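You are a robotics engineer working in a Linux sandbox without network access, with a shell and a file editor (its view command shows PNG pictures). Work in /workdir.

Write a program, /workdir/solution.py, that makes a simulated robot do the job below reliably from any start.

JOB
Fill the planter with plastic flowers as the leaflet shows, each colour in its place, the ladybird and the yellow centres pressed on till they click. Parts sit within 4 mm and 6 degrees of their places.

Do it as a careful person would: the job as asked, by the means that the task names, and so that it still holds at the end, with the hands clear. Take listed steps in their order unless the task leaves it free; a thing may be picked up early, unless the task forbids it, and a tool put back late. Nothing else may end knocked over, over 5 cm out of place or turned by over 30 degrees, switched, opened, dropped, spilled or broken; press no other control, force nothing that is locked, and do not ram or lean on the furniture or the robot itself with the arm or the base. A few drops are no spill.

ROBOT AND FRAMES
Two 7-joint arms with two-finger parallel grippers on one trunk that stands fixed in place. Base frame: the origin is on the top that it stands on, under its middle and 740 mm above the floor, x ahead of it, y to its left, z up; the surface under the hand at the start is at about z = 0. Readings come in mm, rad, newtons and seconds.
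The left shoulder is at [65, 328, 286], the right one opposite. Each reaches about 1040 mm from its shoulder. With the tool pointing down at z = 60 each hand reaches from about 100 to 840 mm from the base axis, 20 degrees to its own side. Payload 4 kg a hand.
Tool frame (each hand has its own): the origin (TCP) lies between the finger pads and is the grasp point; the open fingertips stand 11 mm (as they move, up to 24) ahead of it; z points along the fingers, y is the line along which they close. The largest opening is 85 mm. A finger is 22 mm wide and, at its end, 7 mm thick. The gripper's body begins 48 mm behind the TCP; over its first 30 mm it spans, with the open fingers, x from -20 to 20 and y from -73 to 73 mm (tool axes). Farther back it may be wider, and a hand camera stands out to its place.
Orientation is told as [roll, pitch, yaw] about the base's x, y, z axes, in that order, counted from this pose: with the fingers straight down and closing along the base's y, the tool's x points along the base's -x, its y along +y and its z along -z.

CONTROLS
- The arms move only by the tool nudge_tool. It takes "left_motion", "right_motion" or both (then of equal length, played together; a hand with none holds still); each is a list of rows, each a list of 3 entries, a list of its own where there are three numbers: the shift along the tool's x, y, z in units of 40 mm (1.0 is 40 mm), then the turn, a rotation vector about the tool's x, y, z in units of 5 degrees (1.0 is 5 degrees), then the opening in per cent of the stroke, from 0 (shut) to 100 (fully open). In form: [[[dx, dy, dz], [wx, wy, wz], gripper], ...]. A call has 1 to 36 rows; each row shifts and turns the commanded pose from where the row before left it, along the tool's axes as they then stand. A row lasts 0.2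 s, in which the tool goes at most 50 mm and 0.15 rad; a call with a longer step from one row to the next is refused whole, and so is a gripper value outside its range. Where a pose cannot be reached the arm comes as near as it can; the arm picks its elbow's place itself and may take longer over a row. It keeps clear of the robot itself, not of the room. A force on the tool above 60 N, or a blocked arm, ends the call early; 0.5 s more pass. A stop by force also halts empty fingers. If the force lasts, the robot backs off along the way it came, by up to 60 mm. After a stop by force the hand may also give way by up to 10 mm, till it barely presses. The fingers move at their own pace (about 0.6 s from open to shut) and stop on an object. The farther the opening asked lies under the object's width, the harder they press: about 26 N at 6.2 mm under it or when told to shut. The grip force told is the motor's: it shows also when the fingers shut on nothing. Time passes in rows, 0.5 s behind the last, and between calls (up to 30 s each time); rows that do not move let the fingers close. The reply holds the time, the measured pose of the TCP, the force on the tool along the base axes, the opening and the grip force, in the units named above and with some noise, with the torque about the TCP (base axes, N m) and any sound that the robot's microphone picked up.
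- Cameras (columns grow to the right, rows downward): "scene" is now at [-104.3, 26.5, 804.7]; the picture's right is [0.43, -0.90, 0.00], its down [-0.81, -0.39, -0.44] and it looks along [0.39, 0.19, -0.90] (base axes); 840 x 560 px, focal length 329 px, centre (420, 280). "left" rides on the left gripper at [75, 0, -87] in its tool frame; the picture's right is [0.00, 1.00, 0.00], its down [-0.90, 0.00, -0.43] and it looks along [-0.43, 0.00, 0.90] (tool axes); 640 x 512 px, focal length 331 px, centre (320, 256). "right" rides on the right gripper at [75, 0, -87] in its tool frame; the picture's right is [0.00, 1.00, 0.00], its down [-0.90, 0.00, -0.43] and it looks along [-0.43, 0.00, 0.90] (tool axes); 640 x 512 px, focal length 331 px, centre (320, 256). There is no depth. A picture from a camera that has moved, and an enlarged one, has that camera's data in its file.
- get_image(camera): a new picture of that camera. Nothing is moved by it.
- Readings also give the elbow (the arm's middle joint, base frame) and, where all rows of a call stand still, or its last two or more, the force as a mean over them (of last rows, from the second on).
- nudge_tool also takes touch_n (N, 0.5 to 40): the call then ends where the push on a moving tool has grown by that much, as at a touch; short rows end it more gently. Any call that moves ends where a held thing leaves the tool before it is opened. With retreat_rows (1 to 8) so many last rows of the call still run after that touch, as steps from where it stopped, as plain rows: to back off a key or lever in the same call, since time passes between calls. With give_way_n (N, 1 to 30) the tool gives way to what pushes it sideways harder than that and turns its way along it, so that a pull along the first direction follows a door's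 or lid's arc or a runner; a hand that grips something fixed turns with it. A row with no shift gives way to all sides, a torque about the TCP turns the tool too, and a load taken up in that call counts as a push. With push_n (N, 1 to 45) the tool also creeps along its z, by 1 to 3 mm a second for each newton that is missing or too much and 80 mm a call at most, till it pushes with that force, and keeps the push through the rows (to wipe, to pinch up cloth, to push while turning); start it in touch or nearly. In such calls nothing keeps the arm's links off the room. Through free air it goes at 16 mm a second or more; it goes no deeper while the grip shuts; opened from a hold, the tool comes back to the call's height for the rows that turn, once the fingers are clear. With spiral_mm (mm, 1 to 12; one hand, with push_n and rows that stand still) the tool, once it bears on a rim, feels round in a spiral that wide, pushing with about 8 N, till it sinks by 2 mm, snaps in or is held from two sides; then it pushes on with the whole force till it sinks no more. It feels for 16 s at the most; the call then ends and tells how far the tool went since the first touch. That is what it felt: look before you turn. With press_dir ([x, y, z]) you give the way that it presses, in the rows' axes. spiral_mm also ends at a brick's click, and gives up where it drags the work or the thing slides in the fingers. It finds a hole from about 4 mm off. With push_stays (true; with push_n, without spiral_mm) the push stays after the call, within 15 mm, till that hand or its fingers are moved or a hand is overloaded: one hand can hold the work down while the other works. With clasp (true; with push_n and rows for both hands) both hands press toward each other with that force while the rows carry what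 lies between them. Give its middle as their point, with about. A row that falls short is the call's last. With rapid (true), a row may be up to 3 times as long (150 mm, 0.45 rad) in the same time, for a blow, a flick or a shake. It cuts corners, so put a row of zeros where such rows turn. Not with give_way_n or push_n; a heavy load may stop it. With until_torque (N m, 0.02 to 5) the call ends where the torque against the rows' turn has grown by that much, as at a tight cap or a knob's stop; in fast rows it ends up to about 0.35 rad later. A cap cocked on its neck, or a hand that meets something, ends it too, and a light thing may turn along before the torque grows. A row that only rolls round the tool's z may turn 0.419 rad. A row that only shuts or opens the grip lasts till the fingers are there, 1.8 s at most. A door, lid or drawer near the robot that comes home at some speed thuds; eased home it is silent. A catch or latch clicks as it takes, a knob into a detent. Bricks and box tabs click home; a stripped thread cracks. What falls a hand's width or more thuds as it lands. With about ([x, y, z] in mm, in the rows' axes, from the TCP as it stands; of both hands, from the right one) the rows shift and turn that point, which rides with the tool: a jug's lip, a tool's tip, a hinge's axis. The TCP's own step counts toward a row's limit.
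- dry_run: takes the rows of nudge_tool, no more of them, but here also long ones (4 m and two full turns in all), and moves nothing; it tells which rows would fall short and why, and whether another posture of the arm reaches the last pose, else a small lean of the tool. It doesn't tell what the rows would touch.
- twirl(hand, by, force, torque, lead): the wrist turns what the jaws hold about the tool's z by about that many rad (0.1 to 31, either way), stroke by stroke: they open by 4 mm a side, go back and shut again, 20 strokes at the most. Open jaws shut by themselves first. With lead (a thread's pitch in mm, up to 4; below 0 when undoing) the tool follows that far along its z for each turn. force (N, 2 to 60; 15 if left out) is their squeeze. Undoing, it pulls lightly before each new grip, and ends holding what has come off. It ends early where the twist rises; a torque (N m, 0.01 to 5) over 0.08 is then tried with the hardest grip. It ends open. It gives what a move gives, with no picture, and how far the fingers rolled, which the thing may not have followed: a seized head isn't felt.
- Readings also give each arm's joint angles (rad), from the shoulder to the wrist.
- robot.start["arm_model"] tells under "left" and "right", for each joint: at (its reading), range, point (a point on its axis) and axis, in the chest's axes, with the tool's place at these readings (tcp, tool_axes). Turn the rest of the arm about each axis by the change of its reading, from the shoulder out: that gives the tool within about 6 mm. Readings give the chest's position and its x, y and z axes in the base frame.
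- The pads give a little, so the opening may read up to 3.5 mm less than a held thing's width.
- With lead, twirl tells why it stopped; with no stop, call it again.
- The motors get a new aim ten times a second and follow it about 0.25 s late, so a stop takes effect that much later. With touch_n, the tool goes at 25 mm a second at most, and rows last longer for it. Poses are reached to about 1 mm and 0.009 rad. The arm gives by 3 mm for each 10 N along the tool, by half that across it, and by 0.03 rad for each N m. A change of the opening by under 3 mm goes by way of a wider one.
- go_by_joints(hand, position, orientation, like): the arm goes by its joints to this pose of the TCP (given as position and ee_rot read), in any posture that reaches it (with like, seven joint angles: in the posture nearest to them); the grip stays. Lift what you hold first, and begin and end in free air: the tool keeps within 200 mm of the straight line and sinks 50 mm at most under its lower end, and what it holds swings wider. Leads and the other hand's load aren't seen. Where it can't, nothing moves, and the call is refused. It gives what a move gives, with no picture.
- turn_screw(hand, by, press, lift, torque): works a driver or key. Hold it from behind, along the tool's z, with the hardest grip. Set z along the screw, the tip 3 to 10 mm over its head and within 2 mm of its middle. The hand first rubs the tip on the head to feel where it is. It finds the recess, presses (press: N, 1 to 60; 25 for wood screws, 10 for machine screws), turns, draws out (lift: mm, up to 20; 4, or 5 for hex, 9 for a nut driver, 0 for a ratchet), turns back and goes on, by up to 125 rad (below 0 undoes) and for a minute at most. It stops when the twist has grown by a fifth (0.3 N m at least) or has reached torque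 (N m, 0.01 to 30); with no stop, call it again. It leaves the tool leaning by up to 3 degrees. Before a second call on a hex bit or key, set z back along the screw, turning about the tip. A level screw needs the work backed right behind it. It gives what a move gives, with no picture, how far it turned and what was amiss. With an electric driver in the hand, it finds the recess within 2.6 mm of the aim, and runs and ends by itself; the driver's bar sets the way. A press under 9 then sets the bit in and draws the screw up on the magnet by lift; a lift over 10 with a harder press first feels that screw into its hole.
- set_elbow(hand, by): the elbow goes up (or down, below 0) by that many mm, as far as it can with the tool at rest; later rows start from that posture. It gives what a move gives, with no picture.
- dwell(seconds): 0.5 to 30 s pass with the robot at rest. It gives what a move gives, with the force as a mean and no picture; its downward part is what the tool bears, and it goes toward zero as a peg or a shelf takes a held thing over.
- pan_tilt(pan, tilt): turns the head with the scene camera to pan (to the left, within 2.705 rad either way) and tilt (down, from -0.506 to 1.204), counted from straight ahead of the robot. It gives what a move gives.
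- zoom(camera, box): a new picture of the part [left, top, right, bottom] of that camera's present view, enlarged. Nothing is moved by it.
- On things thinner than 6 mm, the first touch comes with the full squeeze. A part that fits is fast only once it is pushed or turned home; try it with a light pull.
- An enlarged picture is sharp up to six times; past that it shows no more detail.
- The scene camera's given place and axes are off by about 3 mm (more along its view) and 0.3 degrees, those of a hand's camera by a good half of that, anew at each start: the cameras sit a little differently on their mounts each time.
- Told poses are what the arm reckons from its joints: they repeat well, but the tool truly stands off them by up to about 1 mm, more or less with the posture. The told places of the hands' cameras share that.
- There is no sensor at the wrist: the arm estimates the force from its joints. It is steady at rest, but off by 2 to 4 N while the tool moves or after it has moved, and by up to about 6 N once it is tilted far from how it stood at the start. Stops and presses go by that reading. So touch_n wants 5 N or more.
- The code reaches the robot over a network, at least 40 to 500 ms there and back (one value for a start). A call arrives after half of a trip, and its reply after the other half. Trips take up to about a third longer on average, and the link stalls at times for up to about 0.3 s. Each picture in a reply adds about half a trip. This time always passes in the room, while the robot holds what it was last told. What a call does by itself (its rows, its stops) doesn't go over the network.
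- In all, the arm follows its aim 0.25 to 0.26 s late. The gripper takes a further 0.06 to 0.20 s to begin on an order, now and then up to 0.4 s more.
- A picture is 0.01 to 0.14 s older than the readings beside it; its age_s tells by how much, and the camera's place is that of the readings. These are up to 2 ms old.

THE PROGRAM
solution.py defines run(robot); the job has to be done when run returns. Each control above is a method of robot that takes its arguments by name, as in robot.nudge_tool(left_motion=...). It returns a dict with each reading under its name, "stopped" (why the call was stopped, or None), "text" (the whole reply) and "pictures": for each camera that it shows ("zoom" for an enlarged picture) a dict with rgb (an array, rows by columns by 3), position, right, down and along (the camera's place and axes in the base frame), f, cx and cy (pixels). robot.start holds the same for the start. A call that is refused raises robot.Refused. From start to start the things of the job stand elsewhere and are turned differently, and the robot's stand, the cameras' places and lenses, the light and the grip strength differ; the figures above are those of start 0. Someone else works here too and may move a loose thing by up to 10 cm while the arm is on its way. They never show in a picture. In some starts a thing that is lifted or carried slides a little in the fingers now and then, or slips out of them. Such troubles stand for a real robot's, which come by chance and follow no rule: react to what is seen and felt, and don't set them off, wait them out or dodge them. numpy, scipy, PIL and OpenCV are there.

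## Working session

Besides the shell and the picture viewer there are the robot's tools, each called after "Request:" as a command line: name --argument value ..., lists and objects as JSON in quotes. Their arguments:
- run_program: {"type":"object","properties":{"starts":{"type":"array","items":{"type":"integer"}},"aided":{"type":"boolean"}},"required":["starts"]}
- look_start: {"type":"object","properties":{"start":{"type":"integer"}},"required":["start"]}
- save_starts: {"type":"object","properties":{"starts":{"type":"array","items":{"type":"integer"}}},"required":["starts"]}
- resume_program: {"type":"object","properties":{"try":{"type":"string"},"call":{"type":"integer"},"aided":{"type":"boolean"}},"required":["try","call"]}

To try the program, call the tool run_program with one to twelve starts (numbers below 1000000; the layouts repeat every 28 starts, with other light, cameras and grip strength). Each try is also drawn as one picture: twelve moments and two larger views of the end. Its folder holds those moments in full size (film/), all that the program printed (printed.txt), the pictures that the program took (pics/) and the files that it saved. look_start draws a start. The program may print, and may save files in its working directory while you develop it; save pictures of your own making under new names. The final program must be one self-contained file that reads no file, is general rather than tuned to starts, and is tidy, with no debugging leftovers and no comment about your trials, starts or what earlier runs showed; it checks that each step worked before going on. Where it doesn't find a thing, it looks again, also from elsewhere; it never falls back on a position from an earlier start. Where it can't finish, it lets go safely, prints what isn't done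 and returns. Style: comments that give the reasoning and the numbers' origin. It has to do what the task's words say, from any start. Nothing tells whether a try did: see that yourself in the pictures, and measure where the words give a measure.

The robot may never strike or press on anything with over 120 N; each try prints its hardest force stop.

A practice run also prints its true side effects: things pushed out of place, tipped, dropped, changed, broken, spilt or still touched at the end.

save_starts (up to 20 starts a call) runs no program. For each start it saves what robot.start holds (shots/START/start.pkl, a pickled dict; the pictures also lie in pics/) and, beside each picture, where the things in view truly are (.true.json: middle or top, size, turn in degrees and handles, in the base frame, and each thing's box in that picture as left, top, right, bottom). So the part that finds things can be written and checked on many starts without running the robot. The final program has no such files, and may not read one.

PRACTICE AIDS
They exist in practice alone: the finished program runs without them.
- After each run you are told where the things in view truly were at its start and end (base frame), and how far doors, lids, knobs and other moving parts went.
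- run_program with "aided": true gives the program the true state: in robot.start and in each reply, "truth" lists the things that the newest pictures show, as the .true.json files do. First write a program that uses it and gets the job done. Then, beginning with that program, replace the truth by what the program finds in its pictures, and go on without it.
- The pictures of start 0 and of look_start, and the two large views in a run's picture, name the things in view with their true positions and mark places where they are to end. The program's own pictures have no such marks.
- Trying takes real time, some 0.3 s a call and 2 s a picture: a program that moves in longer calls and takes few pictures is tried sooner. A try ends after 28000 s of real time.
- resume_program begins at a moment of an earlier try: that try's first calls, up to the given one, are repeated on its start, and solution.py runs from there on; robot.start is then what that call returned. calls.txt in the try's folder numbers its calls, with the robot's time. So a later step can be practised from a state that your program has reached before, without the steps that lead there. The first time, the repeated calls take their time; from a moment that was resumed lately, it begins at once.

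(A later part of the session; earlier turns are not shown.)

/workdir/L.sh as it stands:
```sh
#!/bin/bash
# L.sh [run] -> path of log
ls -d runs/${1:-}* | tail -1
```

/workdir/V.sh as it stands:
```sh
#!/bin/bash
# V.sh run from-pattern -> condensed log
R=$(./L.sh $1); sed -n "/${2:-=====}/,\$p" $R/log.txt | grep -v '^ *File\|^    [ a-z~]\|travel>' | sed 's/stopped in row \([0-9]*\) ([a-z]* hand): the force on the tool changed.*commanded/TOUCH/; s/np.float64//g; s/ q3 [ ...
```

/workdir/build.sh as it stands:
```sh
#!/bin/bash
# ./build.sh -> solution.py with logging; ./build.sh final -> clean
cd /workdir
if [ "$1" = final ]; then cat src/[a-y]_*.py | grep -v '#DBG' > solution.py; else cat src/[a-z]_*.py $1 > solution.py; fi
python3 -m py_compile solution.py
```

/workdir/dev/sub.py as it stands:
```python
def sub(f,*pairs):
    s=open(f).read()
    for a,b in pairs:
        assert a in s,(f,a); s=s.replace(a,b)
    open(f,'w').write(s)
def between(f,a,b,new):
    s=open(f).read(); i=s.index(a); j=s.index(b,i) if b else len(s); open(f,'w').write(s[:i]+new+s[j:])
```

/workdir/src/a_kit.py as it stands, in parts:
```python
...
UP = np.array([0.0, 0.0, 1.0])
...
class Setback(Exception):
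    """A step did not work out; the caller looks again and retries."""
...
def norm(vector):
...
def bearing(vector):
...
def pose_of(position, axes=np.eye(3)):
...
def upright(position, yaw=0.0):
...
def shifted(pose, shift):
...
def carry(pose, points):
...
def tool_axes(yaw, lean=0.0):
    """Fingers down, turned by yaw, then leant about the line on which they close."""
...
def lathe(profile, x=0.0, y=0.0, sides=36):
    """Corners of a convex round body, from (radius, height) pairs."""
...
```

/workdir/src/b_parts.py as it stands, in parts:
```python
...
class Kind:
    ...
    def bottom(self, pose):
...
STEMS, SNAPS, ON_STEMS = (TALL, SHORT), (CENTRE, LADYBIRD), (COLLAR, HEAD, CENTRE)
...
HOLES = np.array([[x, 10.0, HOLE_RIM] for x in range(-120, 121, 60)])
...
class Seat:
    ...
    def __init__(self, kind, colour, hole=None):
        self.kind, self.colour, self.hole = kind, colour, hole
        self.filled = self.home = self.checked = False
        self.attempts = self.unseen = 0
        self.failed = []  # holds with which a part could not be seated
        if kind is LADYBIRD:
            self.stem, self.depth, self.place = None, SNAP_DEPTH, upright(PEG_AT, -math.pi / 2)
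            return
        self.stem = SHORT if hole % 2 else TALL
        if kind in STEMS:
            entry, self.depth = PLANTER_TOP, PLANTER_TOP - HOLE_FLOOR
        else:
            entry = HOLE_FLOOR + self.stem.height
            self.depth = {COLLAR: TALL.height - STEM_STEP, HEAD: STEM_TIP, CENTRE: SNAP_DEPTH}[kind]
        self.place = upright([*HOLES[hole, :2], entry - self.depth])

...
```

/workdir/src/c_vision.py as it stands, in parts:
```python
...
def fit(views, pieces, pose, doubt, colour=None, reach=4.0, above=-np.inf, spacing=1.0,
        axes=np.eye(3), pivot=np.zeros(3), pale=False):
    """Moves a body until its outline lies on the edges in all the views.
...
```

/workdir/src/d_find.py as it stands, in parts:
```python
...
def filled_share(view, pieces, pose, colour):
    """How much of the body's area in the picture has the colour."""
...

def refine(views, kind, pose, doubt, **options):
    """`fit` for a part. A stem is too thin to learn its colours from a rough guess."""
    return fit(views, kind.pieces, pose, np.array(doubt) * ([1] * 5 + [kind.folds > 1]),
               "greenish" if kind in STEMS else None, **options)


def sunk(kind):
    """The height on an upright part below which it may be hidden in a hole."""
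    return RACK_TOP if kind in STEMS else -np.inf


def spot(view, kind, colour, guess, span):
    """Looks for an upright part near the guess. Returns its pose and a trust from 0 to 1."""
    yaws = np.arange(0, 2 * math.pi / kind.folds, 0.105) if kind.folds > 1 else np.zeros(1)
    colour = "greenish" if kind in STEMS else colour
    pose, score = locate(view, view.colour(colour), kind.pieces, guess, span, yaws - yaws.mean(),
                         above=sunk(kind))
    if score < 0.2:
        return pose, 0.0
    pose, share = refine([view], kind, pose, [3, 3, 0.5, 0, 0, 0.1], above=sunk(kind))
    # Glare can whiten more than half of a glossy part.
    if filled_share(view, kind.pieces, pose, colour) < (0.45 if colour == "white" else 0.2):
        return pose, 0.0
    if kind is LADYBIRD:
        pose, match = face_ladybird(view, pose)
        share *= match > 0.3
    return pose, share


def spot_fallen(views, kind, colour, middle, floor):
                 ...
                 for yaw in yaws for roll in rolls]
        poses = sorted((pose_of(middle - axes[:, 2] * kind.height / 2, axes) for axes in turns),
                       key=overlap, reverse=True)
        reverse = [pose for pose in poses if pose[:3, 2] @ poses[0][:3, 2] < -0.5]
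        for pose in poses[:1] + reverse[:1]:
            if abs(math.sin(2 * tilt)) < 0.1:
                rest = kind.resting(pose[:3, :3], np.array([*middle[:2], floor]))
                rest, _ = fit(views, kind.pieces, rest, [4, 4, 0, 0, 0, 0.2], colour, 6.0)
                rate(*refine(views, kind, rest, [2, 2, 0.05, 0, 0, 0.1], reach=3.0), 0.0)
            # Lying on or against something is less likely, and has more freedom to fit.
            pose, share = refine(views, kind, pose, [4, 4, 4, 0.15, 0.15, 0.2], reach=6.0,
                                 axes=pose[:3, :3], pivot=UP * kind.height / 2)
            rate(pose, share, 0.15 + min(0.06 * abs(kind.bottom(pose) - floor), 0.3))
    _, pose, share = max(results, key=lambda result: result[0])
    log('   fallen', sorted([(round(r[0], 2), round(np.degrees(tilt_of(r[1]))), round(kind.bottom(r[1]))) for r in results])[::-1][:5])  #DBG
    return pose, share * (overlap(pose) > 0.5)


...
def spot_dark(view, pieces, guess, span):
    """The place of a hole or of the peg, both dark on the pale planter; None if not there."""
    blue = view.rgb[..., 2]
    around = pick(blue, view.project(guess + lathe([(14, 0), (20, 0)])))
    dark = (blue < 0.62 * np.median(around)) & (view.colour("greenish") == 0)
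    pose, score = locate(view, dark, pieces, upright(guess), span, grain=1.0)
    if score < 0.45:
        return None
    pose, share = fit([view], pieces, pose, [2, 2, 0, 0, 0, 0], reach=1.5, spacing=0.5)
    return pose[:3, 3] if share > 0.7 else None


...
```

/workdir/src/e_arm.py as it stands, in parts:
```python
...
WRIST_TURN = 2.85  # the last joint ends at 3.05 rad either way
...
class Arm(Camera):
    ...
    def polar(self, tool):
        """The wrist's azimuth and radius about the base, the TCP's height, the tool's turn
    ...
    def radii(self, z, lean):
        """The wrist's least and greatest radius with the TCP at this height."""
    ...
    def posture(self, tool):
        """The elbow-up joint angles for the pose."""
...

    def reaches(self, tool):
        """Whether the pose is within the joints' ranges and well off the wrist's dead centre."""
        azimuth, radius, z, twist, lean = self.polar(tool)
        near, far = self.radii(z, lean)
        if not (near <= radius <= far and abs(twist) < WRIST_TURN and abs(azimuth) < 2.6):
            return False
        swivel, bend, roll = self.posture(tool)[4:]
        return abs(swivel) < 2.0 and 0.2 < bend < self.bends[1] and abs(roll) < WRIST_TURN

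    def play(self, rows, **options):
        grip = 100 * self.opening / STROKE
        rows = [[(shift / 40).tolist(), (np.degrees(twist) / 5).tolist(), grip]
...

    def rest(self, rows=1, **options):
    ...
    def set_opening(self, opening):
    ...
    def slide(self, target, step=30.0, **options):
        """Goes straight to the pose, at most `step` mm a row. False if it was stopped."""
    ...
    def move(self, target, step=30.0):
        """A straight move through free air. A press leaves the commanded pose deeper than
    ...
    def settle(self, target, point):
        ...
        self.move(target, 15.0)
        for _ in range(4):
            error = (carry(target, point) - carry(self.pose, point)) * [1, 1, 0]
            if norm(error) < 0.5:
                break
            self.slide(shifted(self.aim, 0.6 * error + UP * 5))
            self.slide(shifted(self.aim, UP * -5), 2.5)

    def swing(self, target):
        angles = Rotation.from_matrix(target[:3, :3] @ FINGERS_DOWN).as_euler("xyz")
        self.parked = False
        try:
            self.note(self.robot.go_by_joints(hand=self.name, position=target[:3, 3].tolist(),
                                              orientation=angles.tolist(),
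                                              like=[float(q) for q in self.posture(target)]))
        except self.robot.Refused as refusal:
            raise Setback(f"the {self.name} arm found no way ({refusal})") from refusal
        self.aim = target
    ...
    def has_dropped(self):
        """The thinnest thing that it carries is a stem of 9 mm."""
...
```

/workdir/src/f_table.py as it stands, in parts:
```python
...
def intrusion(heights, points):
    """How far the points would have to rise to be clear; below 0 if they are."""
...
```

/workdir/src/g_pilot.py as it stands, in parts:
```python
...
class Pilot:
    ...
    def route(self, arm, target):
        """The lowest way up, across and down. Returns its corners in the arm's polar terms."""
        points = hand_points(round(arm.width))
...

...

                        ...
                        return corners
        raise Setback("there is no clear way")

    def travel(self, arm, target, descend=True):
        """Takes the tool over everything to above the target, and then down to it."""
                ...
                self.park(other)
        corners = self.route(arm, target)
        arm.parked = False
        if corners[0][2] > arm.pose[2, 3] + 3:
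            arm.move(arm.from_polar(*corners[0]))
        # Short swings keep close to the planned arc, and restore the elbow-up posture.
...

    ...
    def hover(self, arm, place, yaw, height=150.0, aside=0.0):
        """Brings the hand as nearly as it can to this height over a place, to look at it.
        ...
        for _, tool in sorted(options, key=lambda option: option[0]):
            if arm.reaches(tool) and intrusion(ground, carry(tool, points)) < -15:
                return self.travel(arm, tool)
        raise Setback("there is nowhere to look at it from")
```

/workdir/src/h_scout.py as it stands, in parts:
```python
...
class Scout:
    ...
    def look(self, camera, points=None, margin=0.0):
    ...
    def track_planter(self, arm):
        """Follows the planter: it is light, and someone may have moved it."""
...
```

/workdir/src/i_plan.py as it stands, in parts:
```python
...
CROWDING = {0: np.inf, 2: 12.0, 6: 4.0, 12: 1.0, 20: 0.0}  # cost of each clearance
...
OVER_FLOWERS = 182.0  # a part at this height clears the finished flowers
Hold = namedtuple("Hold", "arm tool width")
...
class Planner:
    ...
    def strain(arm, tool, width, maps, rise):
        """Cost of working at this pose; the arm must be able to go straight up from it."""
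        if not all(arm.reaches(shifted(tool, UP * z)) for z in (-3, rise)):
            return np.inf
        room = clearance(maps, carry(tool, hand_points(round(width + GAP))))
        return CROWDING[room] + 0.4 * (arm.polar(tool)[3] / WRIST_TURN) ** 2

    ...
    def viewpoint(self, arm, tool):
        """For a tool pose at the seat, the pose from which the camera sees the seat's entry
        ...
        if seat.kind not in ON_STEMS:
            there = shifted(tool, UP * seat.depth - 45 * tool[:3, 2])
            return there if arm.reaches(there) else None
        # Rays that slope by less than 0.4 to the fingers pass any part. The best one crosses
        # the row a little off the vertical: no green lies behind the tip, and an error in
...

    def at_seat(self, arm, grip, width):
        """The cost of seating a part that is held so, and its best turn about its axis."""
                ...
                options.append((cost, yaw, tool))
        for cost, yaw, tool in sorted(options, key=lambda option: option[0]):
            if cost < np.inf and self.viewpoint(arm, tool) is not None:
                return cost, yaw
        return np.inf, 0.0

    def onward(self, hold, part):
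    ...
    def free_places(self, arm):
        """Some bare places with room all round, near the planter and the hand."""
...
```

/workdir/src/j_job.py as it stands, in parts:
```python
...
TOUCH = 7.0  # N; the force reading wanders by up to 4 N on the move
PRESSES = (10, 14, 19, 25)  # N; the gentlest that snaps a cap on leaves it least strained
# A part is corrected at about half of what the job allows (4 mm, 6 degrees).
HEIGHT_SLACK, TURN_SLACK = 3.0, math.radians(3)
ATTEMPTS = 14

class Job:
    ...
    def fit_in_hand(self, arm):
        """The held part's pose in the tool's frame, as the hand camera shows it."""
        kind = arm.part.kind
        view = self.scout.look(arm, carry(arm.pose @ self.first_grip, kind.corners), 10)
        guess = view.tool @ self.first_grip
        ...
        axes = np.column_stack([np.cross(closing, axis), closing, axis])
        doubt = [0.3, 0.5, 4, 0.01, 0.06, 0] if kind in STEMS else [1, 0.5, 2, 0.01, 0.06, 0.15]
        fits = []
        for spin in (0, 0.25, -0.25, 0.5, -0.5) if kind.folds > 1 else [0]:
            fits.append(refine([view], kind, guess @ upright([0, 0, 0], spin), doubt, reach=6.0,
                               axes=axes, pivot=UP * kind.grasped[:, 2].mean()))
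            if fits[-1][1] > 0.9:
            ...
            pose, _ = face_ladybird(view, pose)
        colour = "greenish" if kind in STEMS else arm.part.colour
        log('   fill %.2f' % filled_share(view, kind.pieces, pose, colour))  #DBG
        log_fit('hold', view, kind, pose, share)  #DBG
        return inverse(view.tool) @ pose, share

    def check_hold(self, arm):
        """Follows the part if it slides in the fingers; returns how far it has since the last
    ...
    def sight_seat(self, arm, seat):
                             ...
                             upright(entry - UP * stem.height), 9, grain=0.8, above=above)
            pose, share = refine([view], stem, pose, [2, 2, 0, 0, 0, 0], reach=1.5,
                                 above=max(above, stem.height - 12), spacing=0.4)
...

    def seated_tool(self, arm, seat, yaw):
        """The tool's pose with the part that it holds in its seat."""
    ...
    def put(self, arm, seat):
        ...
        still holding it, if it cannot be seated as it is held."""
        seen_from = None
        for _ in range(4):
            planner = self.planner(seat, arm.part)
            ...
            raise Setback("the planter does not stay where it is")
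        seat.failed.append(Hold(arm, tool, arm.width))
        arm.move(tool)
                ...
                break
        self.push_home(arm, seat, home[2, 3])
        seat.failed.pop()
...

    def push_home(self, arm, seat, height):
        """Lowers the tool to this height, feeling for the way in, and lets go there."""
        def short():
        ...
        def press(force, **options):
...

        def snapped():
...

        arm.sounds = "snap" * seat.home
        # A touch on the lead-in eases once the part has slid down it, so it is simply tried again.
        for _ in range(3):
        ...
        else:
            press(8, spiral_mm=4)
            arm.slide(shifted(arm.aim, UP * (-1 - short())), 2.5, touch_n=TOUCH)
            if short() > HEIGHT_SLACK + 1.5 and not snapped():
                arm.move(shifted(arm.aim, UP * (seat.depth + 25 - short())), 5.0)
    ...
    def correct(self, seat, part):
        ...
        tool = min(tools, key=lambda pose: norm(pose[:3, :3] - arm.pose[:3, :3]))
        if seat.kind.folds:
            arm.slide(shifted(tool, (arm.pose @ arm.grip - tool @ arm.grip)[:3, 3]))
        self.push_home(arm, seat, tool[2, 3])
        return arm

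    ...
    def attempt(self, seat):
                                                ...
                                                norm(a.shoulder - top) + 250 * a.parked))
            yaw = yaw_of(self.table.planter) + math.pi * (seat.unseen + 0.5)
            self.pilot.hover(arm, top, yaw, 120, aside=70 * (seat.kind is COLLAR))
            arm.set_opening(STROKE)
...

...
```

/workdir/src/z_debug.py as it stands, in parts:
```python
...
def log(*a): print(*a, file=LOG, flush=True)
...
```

```bash
cd /workdir && ./V.sh 018_start3 '=====' | grep -v '^  \. ' | awk '/===== yellow centre of flower 2 1/,/===== orange head/' | cut -c1-130 | head -40;  ./V.sh 018_start3 '=====' | grep -v '^  \. ' | grep -A8 DROPPED | cut -c1-130; ./V.sh 018_start17 '=====' | grep -v '^  \. ' | grep -A16 DROPPED | cut -c1-130; grep -B4 -A2 -h 'held thing left' runs/018_start*/log.txt | grep -v PRINT | cut -c1-150
```

```text
===== yellow centre of flower 2 1 cpu 81 real 774
#142 sight centre [261.21 -44.58   0.08] yaw 0.0 tilt 0.0 share 1.00
choose right [5. 0.] cost 0.5
#143 sight centre [260.85 -44.3    0.04] yaw 0.0 tilt 0.0 share 1.00
grip [ 0.29  0.   26.16] 17.6
   fill 0.95
#144 hold centre [261.32 -44.7    0.1 ] yaw -0.0 tilt 0.7 share 1.00
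   fill 0.00
#145 hold centre [189.59 124.12 180.99] yaw -21.6 tilt 0.4 share 0.18
PRINT The yellow centre of flower 2: it is no longer between the pads.
===== yellow centre of flower 2 2 cpu 83 real 800
SET DOWN [ 52.01 148.     0.02] yaw 29.9 tilt 0.1 [-1.  0.]
   fallen [((1.91), 90, 0), ((1.73), 89, -1), ((1.62), 90, 0), ((1.6), 92, -2), ((1.52), 14, 0)]
#146 examine centre [ 54.86 132.84   8.98] yaw -152.2 tilt 90.0 share 1.00
#147 examine centre [ 54.86 132.84   8.98] yaw -152.2 tilt 90.0 share 1.00
choose right [-63.   0.] cost 88.4
grip [ 4.15  0.   17.12] 17.3
   fill 0.85
#148 hold centre [ 54.78 132.28   8.55] yaw -150.2 tilt 88.9 share 1.00
===== yellow centre of flower 2 3 cpu 88 real 833
SET DOWN [276.  52.   0.] yaw -119.9 tilt 0.0 [ -0. -40.]
   fallen [((1.94), 0, 0), ((1.78), 1, 0), ((1.48), 32, -4), ((1.47), 90, 0), ((1.4), 90, 0)]
#149 examine centre [281.81  64.83   0.02] yaw -1.8 tilt 0.0 share 1.00
#150 examine centre [281.81  64.83   0.02] yaw -1.8 tilt 0.0 share 1.00
#151 sight centre [281.9   64.59   0.12] yaw -1.8 tilt 0.0 share 1.00
choose right [-2.  0.] cost 0.5
#152 sight centre [281.73  63.99   0.07] yaw -1.8 tilt 0.0 share 1.00
grip [ 0.01  0.   26.13] 17.6
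   fill 0.88
#153 hold centre [282.64  63.82  -0.08] yaw -1.8 tilt 0.0 share 1.00
   fill 0.91
#154 hold centre [188.55 123.01 181.8 ] yaw -21.8 tilt 0.2 share 1.00
   in hand [0.04 0.03 0.1 ] yaw 0.0 tilt 0.0 slid 0.1 share 1.00 17.6
#155 planter  [165.02 118.55   0.  ] yaw -96.7 tilt 0.0 share 0.99
#156 tip short stem [181.54 177.4   12.  ] yaw 0.0 tilt 0.0 share 0.96
   fill 0.87
#157 hold centre [181.87 177.41 121.48] yaw -21.8 tilt 0.1 share 1.00
   in hand [ 0.05 -0.01 -0.04] yaw 0.0 tilt 0.0 slid 0.2 share 1.00 17.6
lowered: short 0.5  snap  [-0.1 -0.6 -0. ] [ 1.3 -1.5 -2.3]
#158 placed centre [181.7  177.07 108.98] yaw -96.7 tilt 0.0 share 1.00
DROPPED [462.71 101.92 182.34] yaw -0.0 tilt 0.3
   fallen [((1.96), 0, 0), ((1.77), 180, 0), ((1.76), 1, 1), ((1.61), 113, -1), ((1.6), 179, 0)]
#191 scan lost centre [462.06 104.01   0.  ] yaw -0.2 tilt 0.0 share 1.00
   fallen [((1.95), 0, 0), ((1.78), 0, 1), ((1.47), 90, 0), ((1.45), 90, 0), ((1.42), 42, -4)]
#192 examine centre [462.16 103.89   0.03] yaw 2.2 tilt 0.0 share 1.00
#193 examine centre [462.16 103.89   0.03] yaw 2.2 tilt 0.0 share 1.00
#194 sight centre [462.1  103.65   0.14] yaw 2.2 tilt 0.0 share 1.00
choose right [30.  0.] cost 0.1
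#195 sight centre [462.16 103.32   0.13] yaw 2.2 tilt 0.0 share 1.00
--
DROPPED [482.02 401.57  34.5 ] yaw -29.1 tilt 0.1
   fallen [((1.74), 0, 0), ((1.72), 180, 0), ((1.37), 173, -4), ((1.36), 6, -4), ((1.29), 22, -9)]
#205 scan lost head [487.83 401.11   0.  ] yaw 43.2 tilt 0.0 share 0.83
   fallen [((1.73), 0, 0), ((1.54), 2, -1), ((1.51), 2, -1), ((1.47), 180, 0), ((1.32), 178, -4)]
#206 examine head [487.18 400.83  -0.  ] yaw 43.6 tilt 0.0 share 0.84
#207 examine head [487.18 400.83  -0.  ] yaw 43.6 tilt 0.0 share 0.84
#208 sight head [487.41 400.87   0.02] yaw 43.3 tilt 0.0 share 0.83
choose left [-20.   0.] cost 0.1
#209 sight head [486.57 401.16   0.02] yaw 42.9 tilt 0.0 share 0.82
DROPPED [103.17 767.08 176.72] yaw -53.1 tilt 0.2
   fallen [((1.86), 180, 0), ((1.7), 178, 0), ((1.49), 0, 0), ((1.4), 39, -9), ((1.39), 43, -8)]
#101 scan lost leaf collar [187.36 774.68  14.  ] yaw 74.2 tilt 180.0 share 0.99
   fallen [((1.86), 180, 0), ((1.69), 180, 0), ((1.69), 179, 0), ((1.37), 0, 0), ((1.19), 2, -2)]
#102 examine leaf collar [187.25 774.93  13.98] yaw 74.3 tilt 180.0 share 0.98
#103 examine leaf collar [187.25 774.93  13.98] yaw 74.3 tilt 180.0 share 0.98
choose left [  0. -40.] cost 121.4
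grip [ 2.49  0.   15.95] 20.0
   fill 0.93
#104 hold leaf collar [187.59 775.47  13.92] yaw 74.3 tilt 179.5 share 1.00
===== teal leaf collar of flower 3 3 cpu 72 real 535
SET DOWN [ 84. 740.   0.] yaw -0.2 tilt 0.0 [129.  68.]
   fallen [((1.85), 0, 0), ((1.72), 180, 0), ((1.58), 1, -2), ((1.48), 172, -3), ((1.41), 5, -4)]
#105 examine leaf collar [113.59 739.31  -0.01] yaw 0.1 tilt 0.0 share 0.98
#106 examine leaf collar [113.59 739.31  -0.01] yaw 0.1 tilt 0.0 share 0.98
#107 sight leaf collar [113.12 739.17   0.  ] yaw -0.3 tilt 0.0 share 0.99
choose left [109.  15.] cost 6.5
grip [ 4.8  0.  31.2] 20.3
   fill 0.89
#100 hold leaf collar [104.07 767.49   0.09] yaw -53.1 tilt 1.2 share 0.93
  . l 532.1 work_through>attempt>move [111.1, 757.1, 59.4] [0.002, 0.262, -0.937] F [-0.5, -0.2, -2.4] w 20.3 20.6 q3 0.157  
  . l 534.5 put>travel>move [110.8, 756.7, 205.8] [0.005, 0.265, -0.937] F [0.8, 0.0, -2.4] w 0.0 16.6 q3 0.054 stopped in row 6 (left hand): the held
===== teal leaf collar of flower 3 2 cpu 66 real 503
  . l 535.7 work_through>attempt>unload>rest [110.7, 756.8, 205.6] [0.005, 0.263, -0.937] F [1.3, 0.1, -2.0] w 0.0 16.8 q3 0.054  
--
grip [-0.08  0.   26.06] 17.6
   fill 0.86
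#190 hold centre [463.13 102.38  -0.15] yaw -0.1 tilt 0.0 share 0.97
  . r 1162.1 work_through>attempt>move [461.8, 102.3, 56.1] [-0.002, 0.0, -1.836] F [-0.4, -0.4, -2.3] w 17.6 33.4 q3 -0.035  
  . r 1164.5 put>travel>move [462.4, 102.1, 208.8] [0.002, 0.005, -1.836] F [-0.6, 0.5, -1.3] w 0.0 26.5 q3 -0.023 stopped in row 6 (right hand): the 
===== yellow centre of flower 1 2 cpu 115 real 1003
  . r 1165.7 work_through>attempt>unload>rest [462.4, 102.0, 208.4] [0.002, 0.003, -1.836] F [-0.7, 0.5, -1.2] w 0.0 26.9 q3 -0.021  
--
grip [ 0.36 -1.56 23.2 ] 46.4
   fill 0.89
#204 hold head [482.49 401.57   0.23] yaw -29.2 tilt 2.0 share 0.89
  . l 1269.1 work_through>attempt>move [482.1, 401.2, 54.0] [0.003, -0.002, 2.929] F [0.1, -0.1, 0.1] w 36.5 0.6 q3 -0.017  
  . l 1270.2 put>travel>move [482.8, 401.3, 59.7] [0.002, 0.002, 2.929] F [-0.1, -1.0, 1.1] w 0.0 26.4 q3 -0.019 stopped in row 2 (left hand): the hel
===== purple head of flower 3 2 cpu 124 real 1079
  . l 1271.3 work_through>attempt>unload>rest [481.6, 401.1, 57.7] [0.004, -0.002, 2.929] F [0.2, -0.4, 1.1] w 0.0 26.4 q3 -0.017  
```

```bash
cd /workdir && python3 - <<'EOF'
exec(open('dev/sub.py').read())
between('src/d_find.py','def refine','def sunk','''def refine(views, kind, colour, pose, doubt, **options):
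    """`fit` for a part. A stem is too thin to learn its colours from a rough guess."""
    return fit(views, kind.pieces, pose, np.array(doubt) * ([1] * 5 + [kind.folds > 1]),
               "greenish" if kind in STEMS else None, pale=colour == "white", **options)


''')
sub('src/d_find.py',("refine([view], kind, pose, [3, 3","refine([view], kind, colour, pose, [3, 3"),
 ("refine(views, kind, rest,","refine(views, kind, colour, rest,"),
 ("""refine(views, kind, pose, [4, 4, 4, 0.15, 0.15, 0.2], reach=6.0,
                                 axes=""","""refine(views, kind, colour, pose, [4, 4, 4, 0.15, 0.15, 0.2],
                                 reach=6.0, axes="""))
sub('src/j_job.py',("""refine([view], kind, guess @ upright([0, 0, 0], spin), doubt, reach=6.0,
                               axes=axes,""","""refine([view], kind, colour, guess @ upright([0, 0, 0], spin), doubt,
                               reach=6.0, axes=axes,"""),
 ("""        kind = arm.part.kind
        view = self.scout.look(arm, carry(arm.pose @ self.first_grip""","""        kind, colour = arm.part.kind, arm.part.colour
        view = self.scout.look(arm, carry(arm.pose @ self.first_grip"""),
 ("""        colour = "greenish" if kind in STEMS else arm.part.colour
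        log('   fill %.2f' % filled_share(view, kind.pieces, pose, colour))  #DBG
""",""),
 ("[1, 0.5, 2, 0.01, 0.06, 0.15]","[1, 0.5, 2, 0.01, 0.03, 0.15]"),
 ("refine([view], stem, pose,","refine([view], stem, \"green\", pose,"))
between('src/e_arm.py','    def reaches','    def play','''    def leeway(self, tool):
        """By about how many mm the pose is within the joints' ranges and off the wrist's dead
        centre; below 0 if it is not."""
        azimuth, radius, z, twist, lean = self.polar(tool)
        near, far = self.radii(z, lean)
        room = min(radius - near, far - radius,
                   self.hand * min(WRIST_TURN - abs(twist), 2.6 - abs(azimuth)))
        if room < 0:
            return room
        swivel, bend, roll = self.posture(tool)[4:]
        return min(room, self.hand * min(2.0 - abs(swivel), bend - 0.2, self.bends[1] - bend,
                                         WRIST_TURN - abs(roll)))

    def reaches(self, tool):
        return self.leeway(tool) >= 0

''')
sub('src/i_plan.py',("""        if not all(arm.reaches(shifted(tool, UP * z)) for z in (-3, rise)):
            return np.inf
""","""        leeway = min(arm.leeway(shifted(tool, UP * z)) for z in (-3, rise))
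        if leeway < 0:
            return np.inf
"""),("return CROWDING[room] + 0.4 * (arm.polar(tool)[3] / WRIST_TURN) ** 2","""twist = arm.polar(tool)[3] / WRIST_TURN
        return CROWDING[room] + max(3 - leeway / 3, 0) + 0.4 * twist ** 2"""),
("""            there = shifted(tool, UP * seat.depth - 45 * tool[:3, 2])
            return there if arm.reaches(there) else None
""","""            backs = (shifted(tool, UP * seat.depth - back * tool[:3, 2]) for back in (45, 35))
            return next(filter(arm.reaches, backs), None)
"""),
("""        for cost, yaw, tool in sorted(options, key=lambda option: option[0]):
            if cost < np.inf and self.viewpoint(arm, tool) is not None:
                return cost, yaw
        return np.inf, 0.0
""","""        best = np.inf, 0.0
        for cost, yaw, tool in sorted(options, key=lambda option: option[0]):
            there = self.viewpoint(arm, tool) if cost < best[0] else None
            if there is not None:
                best = min(best, (cost + max(3 - arm.leeway(there) / 3, 0), yaw))
        return best
"""))
between('src/j_job.py','        seen_from = None\n','        seat.failed.append(Hold(arm, tool, arm.width))','''        for _ in range(4):
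            planner, planter = self.planner(seat, arm.part), self.table.planter
            cost, yaw = planner.at_seat(arm, arm.grip, arm.width)
            if cost == np.inf:
                return False
            tool = planner.viewpoint(arm, self.seated_tool(arm, seat, yaw))
            lift = max(OVER_FLOWERS - seat.kind.bottom(tool @ arm.grip), 0)
            self.pilot.travel(arm, shifted(tool, UP * lift))
            slid = self.check_hold(arm)
            self.scout.track_planter(arm)
            moved = np.abs(carry(planter, HOLES) - carry(self.table.planter, HOLES)).max()
            if slid < 4 and moved < 10:
                break
        else:
            raise Setback("it or the planter does not stay where it is")
''')
between('src/j_job.py','        # A touch on the lead-in eases','            press(8, spiral_mm=4)','''        aimed = arm.aim
        # Friction holds a part that lands on a lead-in or on a stem's shoulder, and a loose stem
        # follows any rubbing on it. So the part is lifted off and tried a little to one side.
        for count, aside in enumerate(PECKS):
            over = shifted(aimed, aside + UP * (arm.pose[2, 3] + 4 - aimed[2, 3]))
            if count:
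                arm.slide(over, 2.0)
            arm.slide(shifted(over, UP * (height - 1 - over[2, 3])), 2.5, touch_n=TOUCH)
            log('lowered: short %.1f' % short(), arm.sounds, 'touch' * bool(arm.stopped), (arm.pose[:3, :3].T @ ((arm.pose - aimed)[:3, 3] * [1, 1, 0])).round(1)[:2])  #DBG
            if short() < HEIGHT_SLACK or arm.has_dropped():
                break
        else:
''')
sub('src/j_job.py',("short() > HEIGHT_SLACK + 1.5 and","short() > HEIGHT_SLACK and"),
("""# A part is corrected at about half of what the job allows (4 mm, 6 degrees).
HEIGHT_SLACK, TURN_SLACK = 3.0, math.radians(3)
""","""# A part that catches stands 7 mm high or more; the grip's height is known to about 3 mm.
HEIGHT_SLACK = 4.5
TURN_SLACK = math.radians(3.5)  # the job allows 6 degrees, and the pictures are good to one
PECKS = np.vstack([np.zeros((2, 3)), lathe([(0.9, 0)], sides=6)[[0, 3, 1, 4, 2, 5]],
                   lathe([(1.6, 0)], sides=8)])  # a lead-in takes a part from about 0.7 mm off
"""),
("(seat.unseen + 0.5)","(seat.looks + 0.5)"),
("            self.pilot.hover(arm, top, yaw, 120","            seat.looks += 1\n            self.pilot.hover(arm, top, yaw, 120"))
sub('src/b_parts.py',("self.attempts = self.unseen = 0","self.attempts = self.looks = self.unseen = 0"))
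sub('src/g_pilot.py',("""            if arm.reaches(tool) and intrusion(ground, carry(tool, points)) < -15:
                return self.travel(arm, tool)
""","""            if (arm.reaches(tool) and intrusion(ground, carry(tool, points)) < -15
                    and self.route(arm, tool)):
                return self.travel(arm, tool)
"""),("""        raise Setback("there is no clear way")

    def travel""","""        return None

    def travel"""),("""        corners = self.route(arm, target)
""","""        corners = self.route(arm, target)
        if not corners:
            raise Setback("there is no clear way")
"""),("Returns its corners in the arm's polar terms.","Returns its corners in polar terms, or None."))
EOF
./build.sh && sed -n '/def push_home/,/def inspect/p' src/j_job.py
```

```text
    def push_home(self, arm, seat, height):
        """Lowers the tool to this height, feeling for the way in, and lets go there."""
        def short():
            return arm.pose[2, 3] - height

        def press(force, **options):
            arm.rest(4, push_n=force, press_dir=(-arm.pose[2, :3]).tolist(), **options)
            arm.aim = pose_of(arm.pose[:3, 3], arm.aim[:3, :3])
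            log('pressed', force, options, 'short %.1f' % short(), arm.sounds)  #DBG

        def snapped():
            return arm.sounds.rfind("snap") > arm.sounds.rfind("pop")

        arm.sounds = "snap" * seat.home
        aimed = arm.aim
        # Friction holds a part that lands on a lead-in or on a stem's shoulder, and a loose stem
        # follows any rubbing on it. So the part is lifted off and tried a little to one side.
        for count, aside in enumerate(PECKS):
            over = shifted(aimed, aside + UP * (arm.pose[2, 3] + 4 - aimed[2, 3]))
            if count:
                arm.slide(over, 2.0)
            arm.slide(shifted(over, UP * (height - 1 - over[2, 3])), 2.5, touch_n=TOUCH)
            log('lowered: short %.1f' % short(), arm.sounds, 'touch' * bool(arm.stopped), (arm.pose[:3, :3].T @ ((arm.pose - aimed)[:3, 3] * [1, 1, 0])).round(1)[:2])  #DBG
            if short() < HEIGHT_SLACK or arm.has_dropped():
                break
        else:
            press(8, spiral_mm=4)
            arm.slide(shifted(arm.aim, UP * (-1 - short())), 2.5, touch_n=TOUCH)
            if short() > HEIGHT_SLACK and not snapped():
                arm.move(shifted(arm.aim, UP * (seat.depth + 25 - short())), 5.0)
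                seat.filled = seat.home = False
                raise Setback("it would not go in")
        for force in PRESSES if seat.kind in SNAPS else ():
            if not snapped() and not arm.has_dropped():
                press(force)
        self.release(arm)
        seat.filled, seat.home = True, seat.kind not in SNAPS or snapped()
        arm.move(shifted(arm.aim, UP * {COLLAR: 20, TALL: 70, SHORT: 70}.get(seat.kind, 45)), 10.0)

    def inspect(self, arm, seat):
```

```bash
cd /workdir && python3 - <<'EOF'
exec(open('dev/sub.py').read())
between('src/j_job.py','    def push_home','        def press','''    def push_home(self, arm, seat, home):
        """Lowers the tool to this pose, feeling for the way in, and lets go there."""
        def short():
            return arm.pose[2, 3] - home[2, 3]

        def lower():
            arm.slide(shifted(arm.aim, UP * (home[2, 3] - 1 - arm.aim[2, 3])), 2.5, touch_n=TOUCH)
            log('lowered: short %.1f' % short(), arm.sounds, 'touch' * bool(arm.stopped), (arm.pose[:3, :3].T @ ((arm.pose - home)[:3, 3] * [1, 1, 0])).round(1)[:2])  #DBG
            return short() < HEIGHT_SLACK or snapped() or arm.has_dropped()

''')
between('src/j_job.py','        aimed = arm.aim\n','                arm.move(shifted(arm.aim, UP * (seat.depth + 25','''        # Friction holds a part that lands on a lead-in or on a stem's shoulder, and a loose stem
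        # follows any rubbing on it. So the part is lifted off and tried a little to one side.
        for aside in PECKS:
            if lower():
                break
            arm.aim = pose_of(arm.pose[:3, 3], arm.aim[:3, :3])
            arm.slide(shifted(home, aside + UP * (short() + 4)), 2.0)
        else:
            press(8, spiral_mm=4)
            if not lower():
''')
sub('src/j_job.py',("np.zeros((2, 3)), lathe","np.zeros(3), lathe"),("self.push_home(arm, seat, home[2, 3])","self.push_home(arm, seat, home)"),
("""        if seat.kind.folds:
            arm.slide(shifted(tool, (arm.pose @ arm.grip - tool @ arm.grip)[:3, 3]))
        self.push_home(arm, seat, tool[2, 3])
""","""        if seat.kind.folds:
            arm.slide(shifted(tool, (arm.pose @ arm.grip - tool @ arm.grip)[:3, 3]))
        self.push_home(arm, seat, shifted(arm.aim, UP * (tool[2, 3] - arm.aim[2, 3])))
"""))
EOF
cat > exp/drop.py <<'EOF'

# experiment: let go of parts on purpose to practise the recovery
_put = Job.put; DONE = set(); RNG = np.random.default_rng(int(time.time()) + os.getpid())
PLAN = {0: (80, 0), 2: (20, 0), 5: (0, 1), 7: (0, 1), 9: (88, 0), 10: (88, 0), 11: (88, 0), 12: (0, 1), 13: (0, 1), 16: (0, 1), 17: (0, 1)}
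def put(self, arm, seat):
    k = self.table.seats.index(seat)
    if k in DONE or k not in PLAN: return _put(self, arm, seat)
    lean, over = PLAN[k]; pl = self.planner(seat, arm.part)
    if over:
        cost, yaw = pl.at_seat(arm, arm.grip, arm.width)
        if cost == np.inf: return False
        tool = self.seated_tool(arm, seat, yaw)
        tool = shifted(tool, UP * (OVER_FLOWERS - seat.place[2, 3]) + [*RNG.normal(0, 18, 2), 0])
        self.pilot.travel(arm, tool)
    else:
        p = max(pl.free_places(arm)[:6], key=lambda p: -abs(norm((p - arm.shoulder)[:2]) - 560) - abs(p[0] - 400))
        az = bearing(p - arm.shoulder)
        self.pilot.travel(arm, pose_of(p + UP * 230, tool_axes(az + math.pi, 0)))
        arm.slide(pose_of(p + UP * (230 if seat.kind in STEMS else 190), tool_axes(az + math.pi, math.radians(lean))))
    DONE.add(k); log('PRINT EXPERIMENT drop', k, lean, over)
    arm.set_opening(arm.width + 25); arm.rest(3); arm.set_opening(0)
    if lean > 50: arm.slide(pose_of(p + UP * 230, tool_axes(az + math.pi, 0)))
    raise Setback('experiment')
Job.put = put
EOF
./build.sh exp/drop.py
```

```text
(no output)
```

Request:
run_program --starts '[5,6]' --aided true

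```text
start 5: the program ran to its end; ended at 1837 s after 779 calls; force stops 0; side effects: none; picture: runs/019_start5/film.png
truly, at the start (base frame, mm): marbled planter middle [310.0, -21.0, 24.0], turned -90.0 degrees; tall stem middle [442.0, -237.0, 78.0], turned -106.0 degrees; flower head middle [293.0, 188.0, 6.0], turned -107.0 degrees; leaf collar middle [477.0, 116.0, 7.0], turned -77.0 degrees; short stem middle [418.0, -326.0, 58.0], turned -106.0 degrees; flower head middle [113.0, 147.0, 6.0], turned -18.0 degrees; tall stem middle [430.0, -281.0, 78.0], turned -106.0 degrees; flower head middle [224.0, 72.0, 6.0], turned -110.0 degrees; leaf collar middle [219.0, 352.0, 7.0], turned 81.0 degrees; short stem middle [455.0, -193.0, 58.0], turned -106.0 degrees; flower head middle [441.0, 311.0, 6.0], turned -101.0 degrees; tall stem middle [405.0, -370.0, 78.0], turned -106.0 degrees; flower head middle [441.0, -78.0, 6.0], turned 128.0 degrees; leaf collar middle [402.0, 136.0, 7.0], turned -4.0 degrees; flower centre middle [430.0, 52.0, 7.0], turned 79.0 degrees; flower centre middle [183.0, -73.0, 7.0], turned 180.0 degrees
truly, at the end (base frame, mm): marbled planter middle [309.0, -21.0, 24.0], turned -90.0 degrees; tall stem middle [319.0, 99.0, 84.0], turned -16.0 degrees; flower head middle [293.0, 188.0, 6.0], turned -107.0 degrees; leaf collar middle [477.0, 116.0, 7.0], turned -77.0 degrees; short stem middle [319.0, -81.0, 64.0], turned 21.0 degrees; flower head middle [113.0, 147.0, 6.0], turned -18.0 degrees; tall stem middle [319.0, -21.0, 84.0], turned -91.0 degrees; flower head middle [224.0, 72.0, 6.0], turned -110.0 degrees; leaf collar middle [221.0, 353.0, 7.0], turned 89.0 degrees; short stem middle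 [319.0, 39.0, 64.0], turned -28.0 degrees; flower head middle [441.0, 311.0, 6.0], turned -101.0 degrees; tall stem middle [196.0, -187.0, 6.0], turned 0.0 degrees; flower head middle [441.0, -78.0, 6.0], turned 128.0 degrees; leaf collar middle [402.0, 136.0, 7.0], turned -4.0 degrees; flower centre middle [430.0, 52.0, 7.0], turned 79.0 degrees; flower centre middle [183.0, -73.0, 7.0], turned 180.0 degrees
Not done: green tall stem of flower 5, teal leaf collar of flower 1, teal leaf collar of f

start 6: the program ran to its end; ended at 2470 s after 1244 calls; force stops 0; side effects: none; picture: runs/019_start6/film.png
truly, at the start (base frame, mm): marbled planter middle [274.0, 17.0, 24.0], turned -8.0 degrees; tall stem middle [537.0, -241.0, 78.0], turned -94.0 degrees; flower head middle [433.0, 472.0, 6.0], turned 57.0 degrees; leaf collar middle [380.0, 246.0, 7.0], turned 51.0 degrees; short stem middle [532.0, -333.0, 58.0], turned -94.0 degrees; flower head middle [174.0, 422.0, 6.0], turned -139.0 degrees; tall stem middle [534.0, -287.0, 78.0], turned -94.0 degrees; flower head middle [263.0, 359.0, 6.0], turned -84.0 degrees; leaf collar middle [300.0, 178.0, 7.0], turned -112.0 degrees; short stem middle [540.0, -195.0, 58.0], turned -94.0 degrees; flower head middle [218.0, 141.0, 6.0], turned -116.0 degrees; tall stem middle [529.0, -379.0, 78.0], turned -94.0 degrees; flower head middle [483.0, 378.0, 6.0], turned 136.0 degrees; leaf collar middle [588.0, 430.0, 7.0], turned 38.0 degrees; flower centre middle [466.0, -98.0, 7.0], turned 50.0 degrees; flower centre middle [378.0, -211.0, 7.0], turned -54.0 degrees
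truly, at the end (base frame, mm): marbled planter middle [274.0, 17.0, 24.0], turned -8.0 degrees; tall stem middle [157.0, 44.0, 84.0], turned 78.0 degrees; flower head middle [433.0, 472.0, 6.0], turned 57.0 degrees; leaf collar middle [247.0, 23.0, 47.0], turned 144.0 degrees; short stem middle [335.0, 19.0, 64.0], turned -95.0 degrees; flower head middle [174.0, 422.0, 6.0], turned -139.0 degrees; tall stem middle [276.0, 27.0, 84.0], turned -27.0 degrees; flower head middle [263.0, 359.0, 6.0], turned -84.0 degrees; leaf collar middle [157.0, 44.0, 77.0], turned -8.0 degrees; short stem middle [216.0, 36.0, 64.0], turned 94.0 degrees; flower head middle [218.0, 141.0, 6.0], turned -116.0 degrees; tall stem middle [394.0, 10.0, 84.0], turned 173.0 degrees; flower head middle [483.0, 378.0, 6.0], turned 136.0 degrees; leaf collar middle [276.0, 27.0, 77.0], turned -8.0 degrees; flower centre middle [466.0, -98.0, 7.0], turned 50.0 degrees; flower centre middle [377.0, -209.0, 7.0], turned -54.0 degrees
Not done: teal leaf collar of flower 5, white head of flower 2, yellow centre of flower 2,
```

```bash
cd /workdir; for s in 5 6; do grep 'PRINT\|DROPPED\|real time\|CORRECT\|SET DOWN\|DRAG' runs/019_start$s/log.txt | cut -c1-150| uniq -c; echo; done;  ./V.sh 019_start5 '=====' | grep -v '^  \. ' | awk '/===== green tall stem of flower 5 2/,/===== green tall stem of flower 5 5/' | cut -c1-130 | head -50
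```

```text
      1 PRINT EXPERIMENT drop 0 80 0
      1 PRINT The red ladybird: experiment.
      1 DROPPED [166.4   13.42 222.11] yaw -106.5 tilt 43.5
      1 PRINT EXPERIMENT drop 2 20 0
      1 PRINT The green short stem of flower 4: experiment.
      1 DROPPED [ 429.82 -125.74  148.24] yaw -32.5 tilt 20.1
      1 DRAG left [-1.  5.] [-22.5  -38.97   0.  ]
      1 PRINT The green short stem of flower 4: the fingers could not get at it.
      2 PRINT The green short stem of flower 4: it lies where the fingers cannot get at it.
      1 DRAG right [118.  -5.] [ 22.5  -38.97   0.  ]
      1 PRINT The green short stem of flower 4: the fingers could not get at it.
      1 DRAG right [124.   0.] [ 22.5  -38.97   0.  ]
      1 PRINT The green short stem of flower 4: the fingers could not get at it.
      1 SET DOWN [ 195.95 -155.87    0.01] yaw -150.0 tilt 0.2 [-109.   60.]
      1 PRINT EXPERIMENT drop 5 0 1
      1 PRINT The green tall stem of flower 5: experiment.
      1 DROPPED [ 334.26 -146.31  182.17] yaw 59.9 tilt 0.1
      1 SET DOWN [ 196.08 -116.      6.  ] yaw 179.9 tilt 90.0 [ 26. -30.]
      3 PRINT The green tall stem of flower 5: the fingers met something.
      1 PRINT The green tall stem of flower 5: the right arm found no way (it found no way there; nothing moved).
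      4 PRINT The green tall stem of flower 5: the fingers met something.
      2 PRINT The green tall stem of flower 5: the right arm found no way (it found no way there; nothing moved).
      2 PRINT The green tall stem of flower 5: the fingers met something.
      1 PRINT Not done: green tall stem of flower 5, teal leaf collar of flower 1, teal leaf collar of flower 3, teal leaf collar of flower 5, white head of f
      1 real time 1140.0302612781525

      1 PRINT EXPERIMENT drop 0 80 0
      1 PRINT The red ladybird: experiment.
      1 DROPPED [419.33  99.66 203.98] yaw -116.0 tilt 0.0
      1 SET DOWN [180.  -85.5  10.4] yaw 180.0 tilt 90.0 [ 20. -15.]
      1 SET DOWN [180. -92.   0.] yaw -29.9 tilt 0.0 [54. 15.]
      1 PRINT EXPERIMENT drop 2 20 0
      1 PRINT The green short stem of flower 4: experiment.
      1 DROPPED [ 479.76 -178.41  148.47] yaw -41.9 tilt 19.9
      1 PRINT EXPERIMENT drop 5 0 1
      1 PRINT The green tall stem of flower 5: experiment.
      1 DROPPED [401.08  44.76 182.18] yaw 52.1 tilt 0.2
      1 PRINT The green tall stem of flower 5: the right arm did not arrive (stopped in row 1 (right hand): the held thing left the tool; the commanded pose i
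      1 DROPPED [405.27 114.77  61.48] yaw 0.7 tilt 90.0
      1 PRINT EXPERIMENT drop 7 0 1
      1 PRINT The teal leaf collar of flower 3: experiment.
      1 DROPPED [259.82  45.62 182.35] yaw -7.7 tilt 0.0
      2 PRINT The teal leaf collar of flower 5: it is no longer where it was seen.
      1 PRINT The teal leaf collar of flower 5: it is nowhere to be seen.
      3 PRINT The teal leaf collar of flower 5: it is no longer where it was seen.
      1 PRINT The teal leaf collar of flower 5: it is nowhere to be seen.
      3 PRINT The teal leaf collar of flower 5: it is no longer where it was seen.
      1 PRINT The teal leaf collar of flower 5: it is nowhere to be seen.
      2 PRINT The teal leaf collar of flower 5: it is no longer where it was seen.
      1 PRINT The teal leaf collar of flower 5: it is nowhere to be seen.
      1 PRINT Not done: teal leaf collar of flower 5, white head of flower 2, yellow centre of flower 2, orange head of flower 4, yellow centre of flower 4, r
      1 real time 1713.7183854579926

===== green tall stem of flower 5 2 cpu 96 real 654
DROPPED [ 334.26 -146.31  182.17] yaw 59.9 tilt 0.1
   fallen [((1.45), 90, 0), ((1.32), 51, -42), ((1.29), 88, -1), ((1.04), 101, -11), ((1.04), 90, 0)]
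#102 scan lost tall stem [ 308.56 -423.29    6.  ] yaw 177.6 tilt 90.0 share 0.69
   fallen [((1.94), 90, 0), ((1.78), 90, 1), ((1.78), 90, 1), ((1.64), 90, 1), ((1.57), 90, 1)]
#103 examine tall stem [ 291.48 -421.46    6.14] yaw 177.6 tilt 90.0 share 1.00
#104 examine tall stem [ 291.48 -421.46    6.14] yaw 177.6 tilt 90.0 share 1.00
choose right [ 15. -30.] cost 103.1
grip [ 93.8   -0.   -27.45] 8.8
===== red ladybird 4 cpu 104 real 689
SET DOWN [ 196.08 -116.      6.  ] yaw 179.9 tilt 90.0 [ 26. -30.]
#105 planter  [309.32 -21.57   0.  ] yaw -90.0 tilt 0.0 share 0.99
#106 placed ladybird [287.72  68.65  40.15] yaw -177.0 tilt 0.0 share 0.94
   off [ 0.57 -0.23  0.15] yaw 3.0 tilt 0.0 trust 0.94
===== green tall stem of flower 5 3 cpu 108 real 717
   fallen [((1.95), 90, 0), ((1.79), 90, 0), ((1.79), 90, 0), ((1.79), 90, 0), ((1.79), 90, 0)]
#107 examine tall stem [ 194.33 -115.93    6.  ] yaw -89.5 tilt 90.0 share 1.00
#108 examine tall stem [ 194.33 -115.93    6.  ] yaw -89.5 tilt 90.0 share 1.00
choose right [146.  75.] cost 10.3
PRINT The green tall stem of flower 5: the fingers met something.
===== green tall stem of flower 5 4 cpu 114 real 748
   fallen [((1.96), 90, 0), ((1.79), 90, 0), ((1.78), 90, 0), ((1.78), 90, 0), ((1.78), 90, 0)]
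#109 examine tall stem [ 194.18 -115.82    5.98] yaw -89.5 tilt 90.0 share 1.00
#110 examine tall stem [ 194.18 -115.82    5.98] yaw -89.5 tilt 90.0 share 1.00
choose right [146.  75.] cost 16.3
PRINT The green tall stem of flower 5: the fingers met something.
===== green tall stem of flower 5 5 cpu 121 real 794
```

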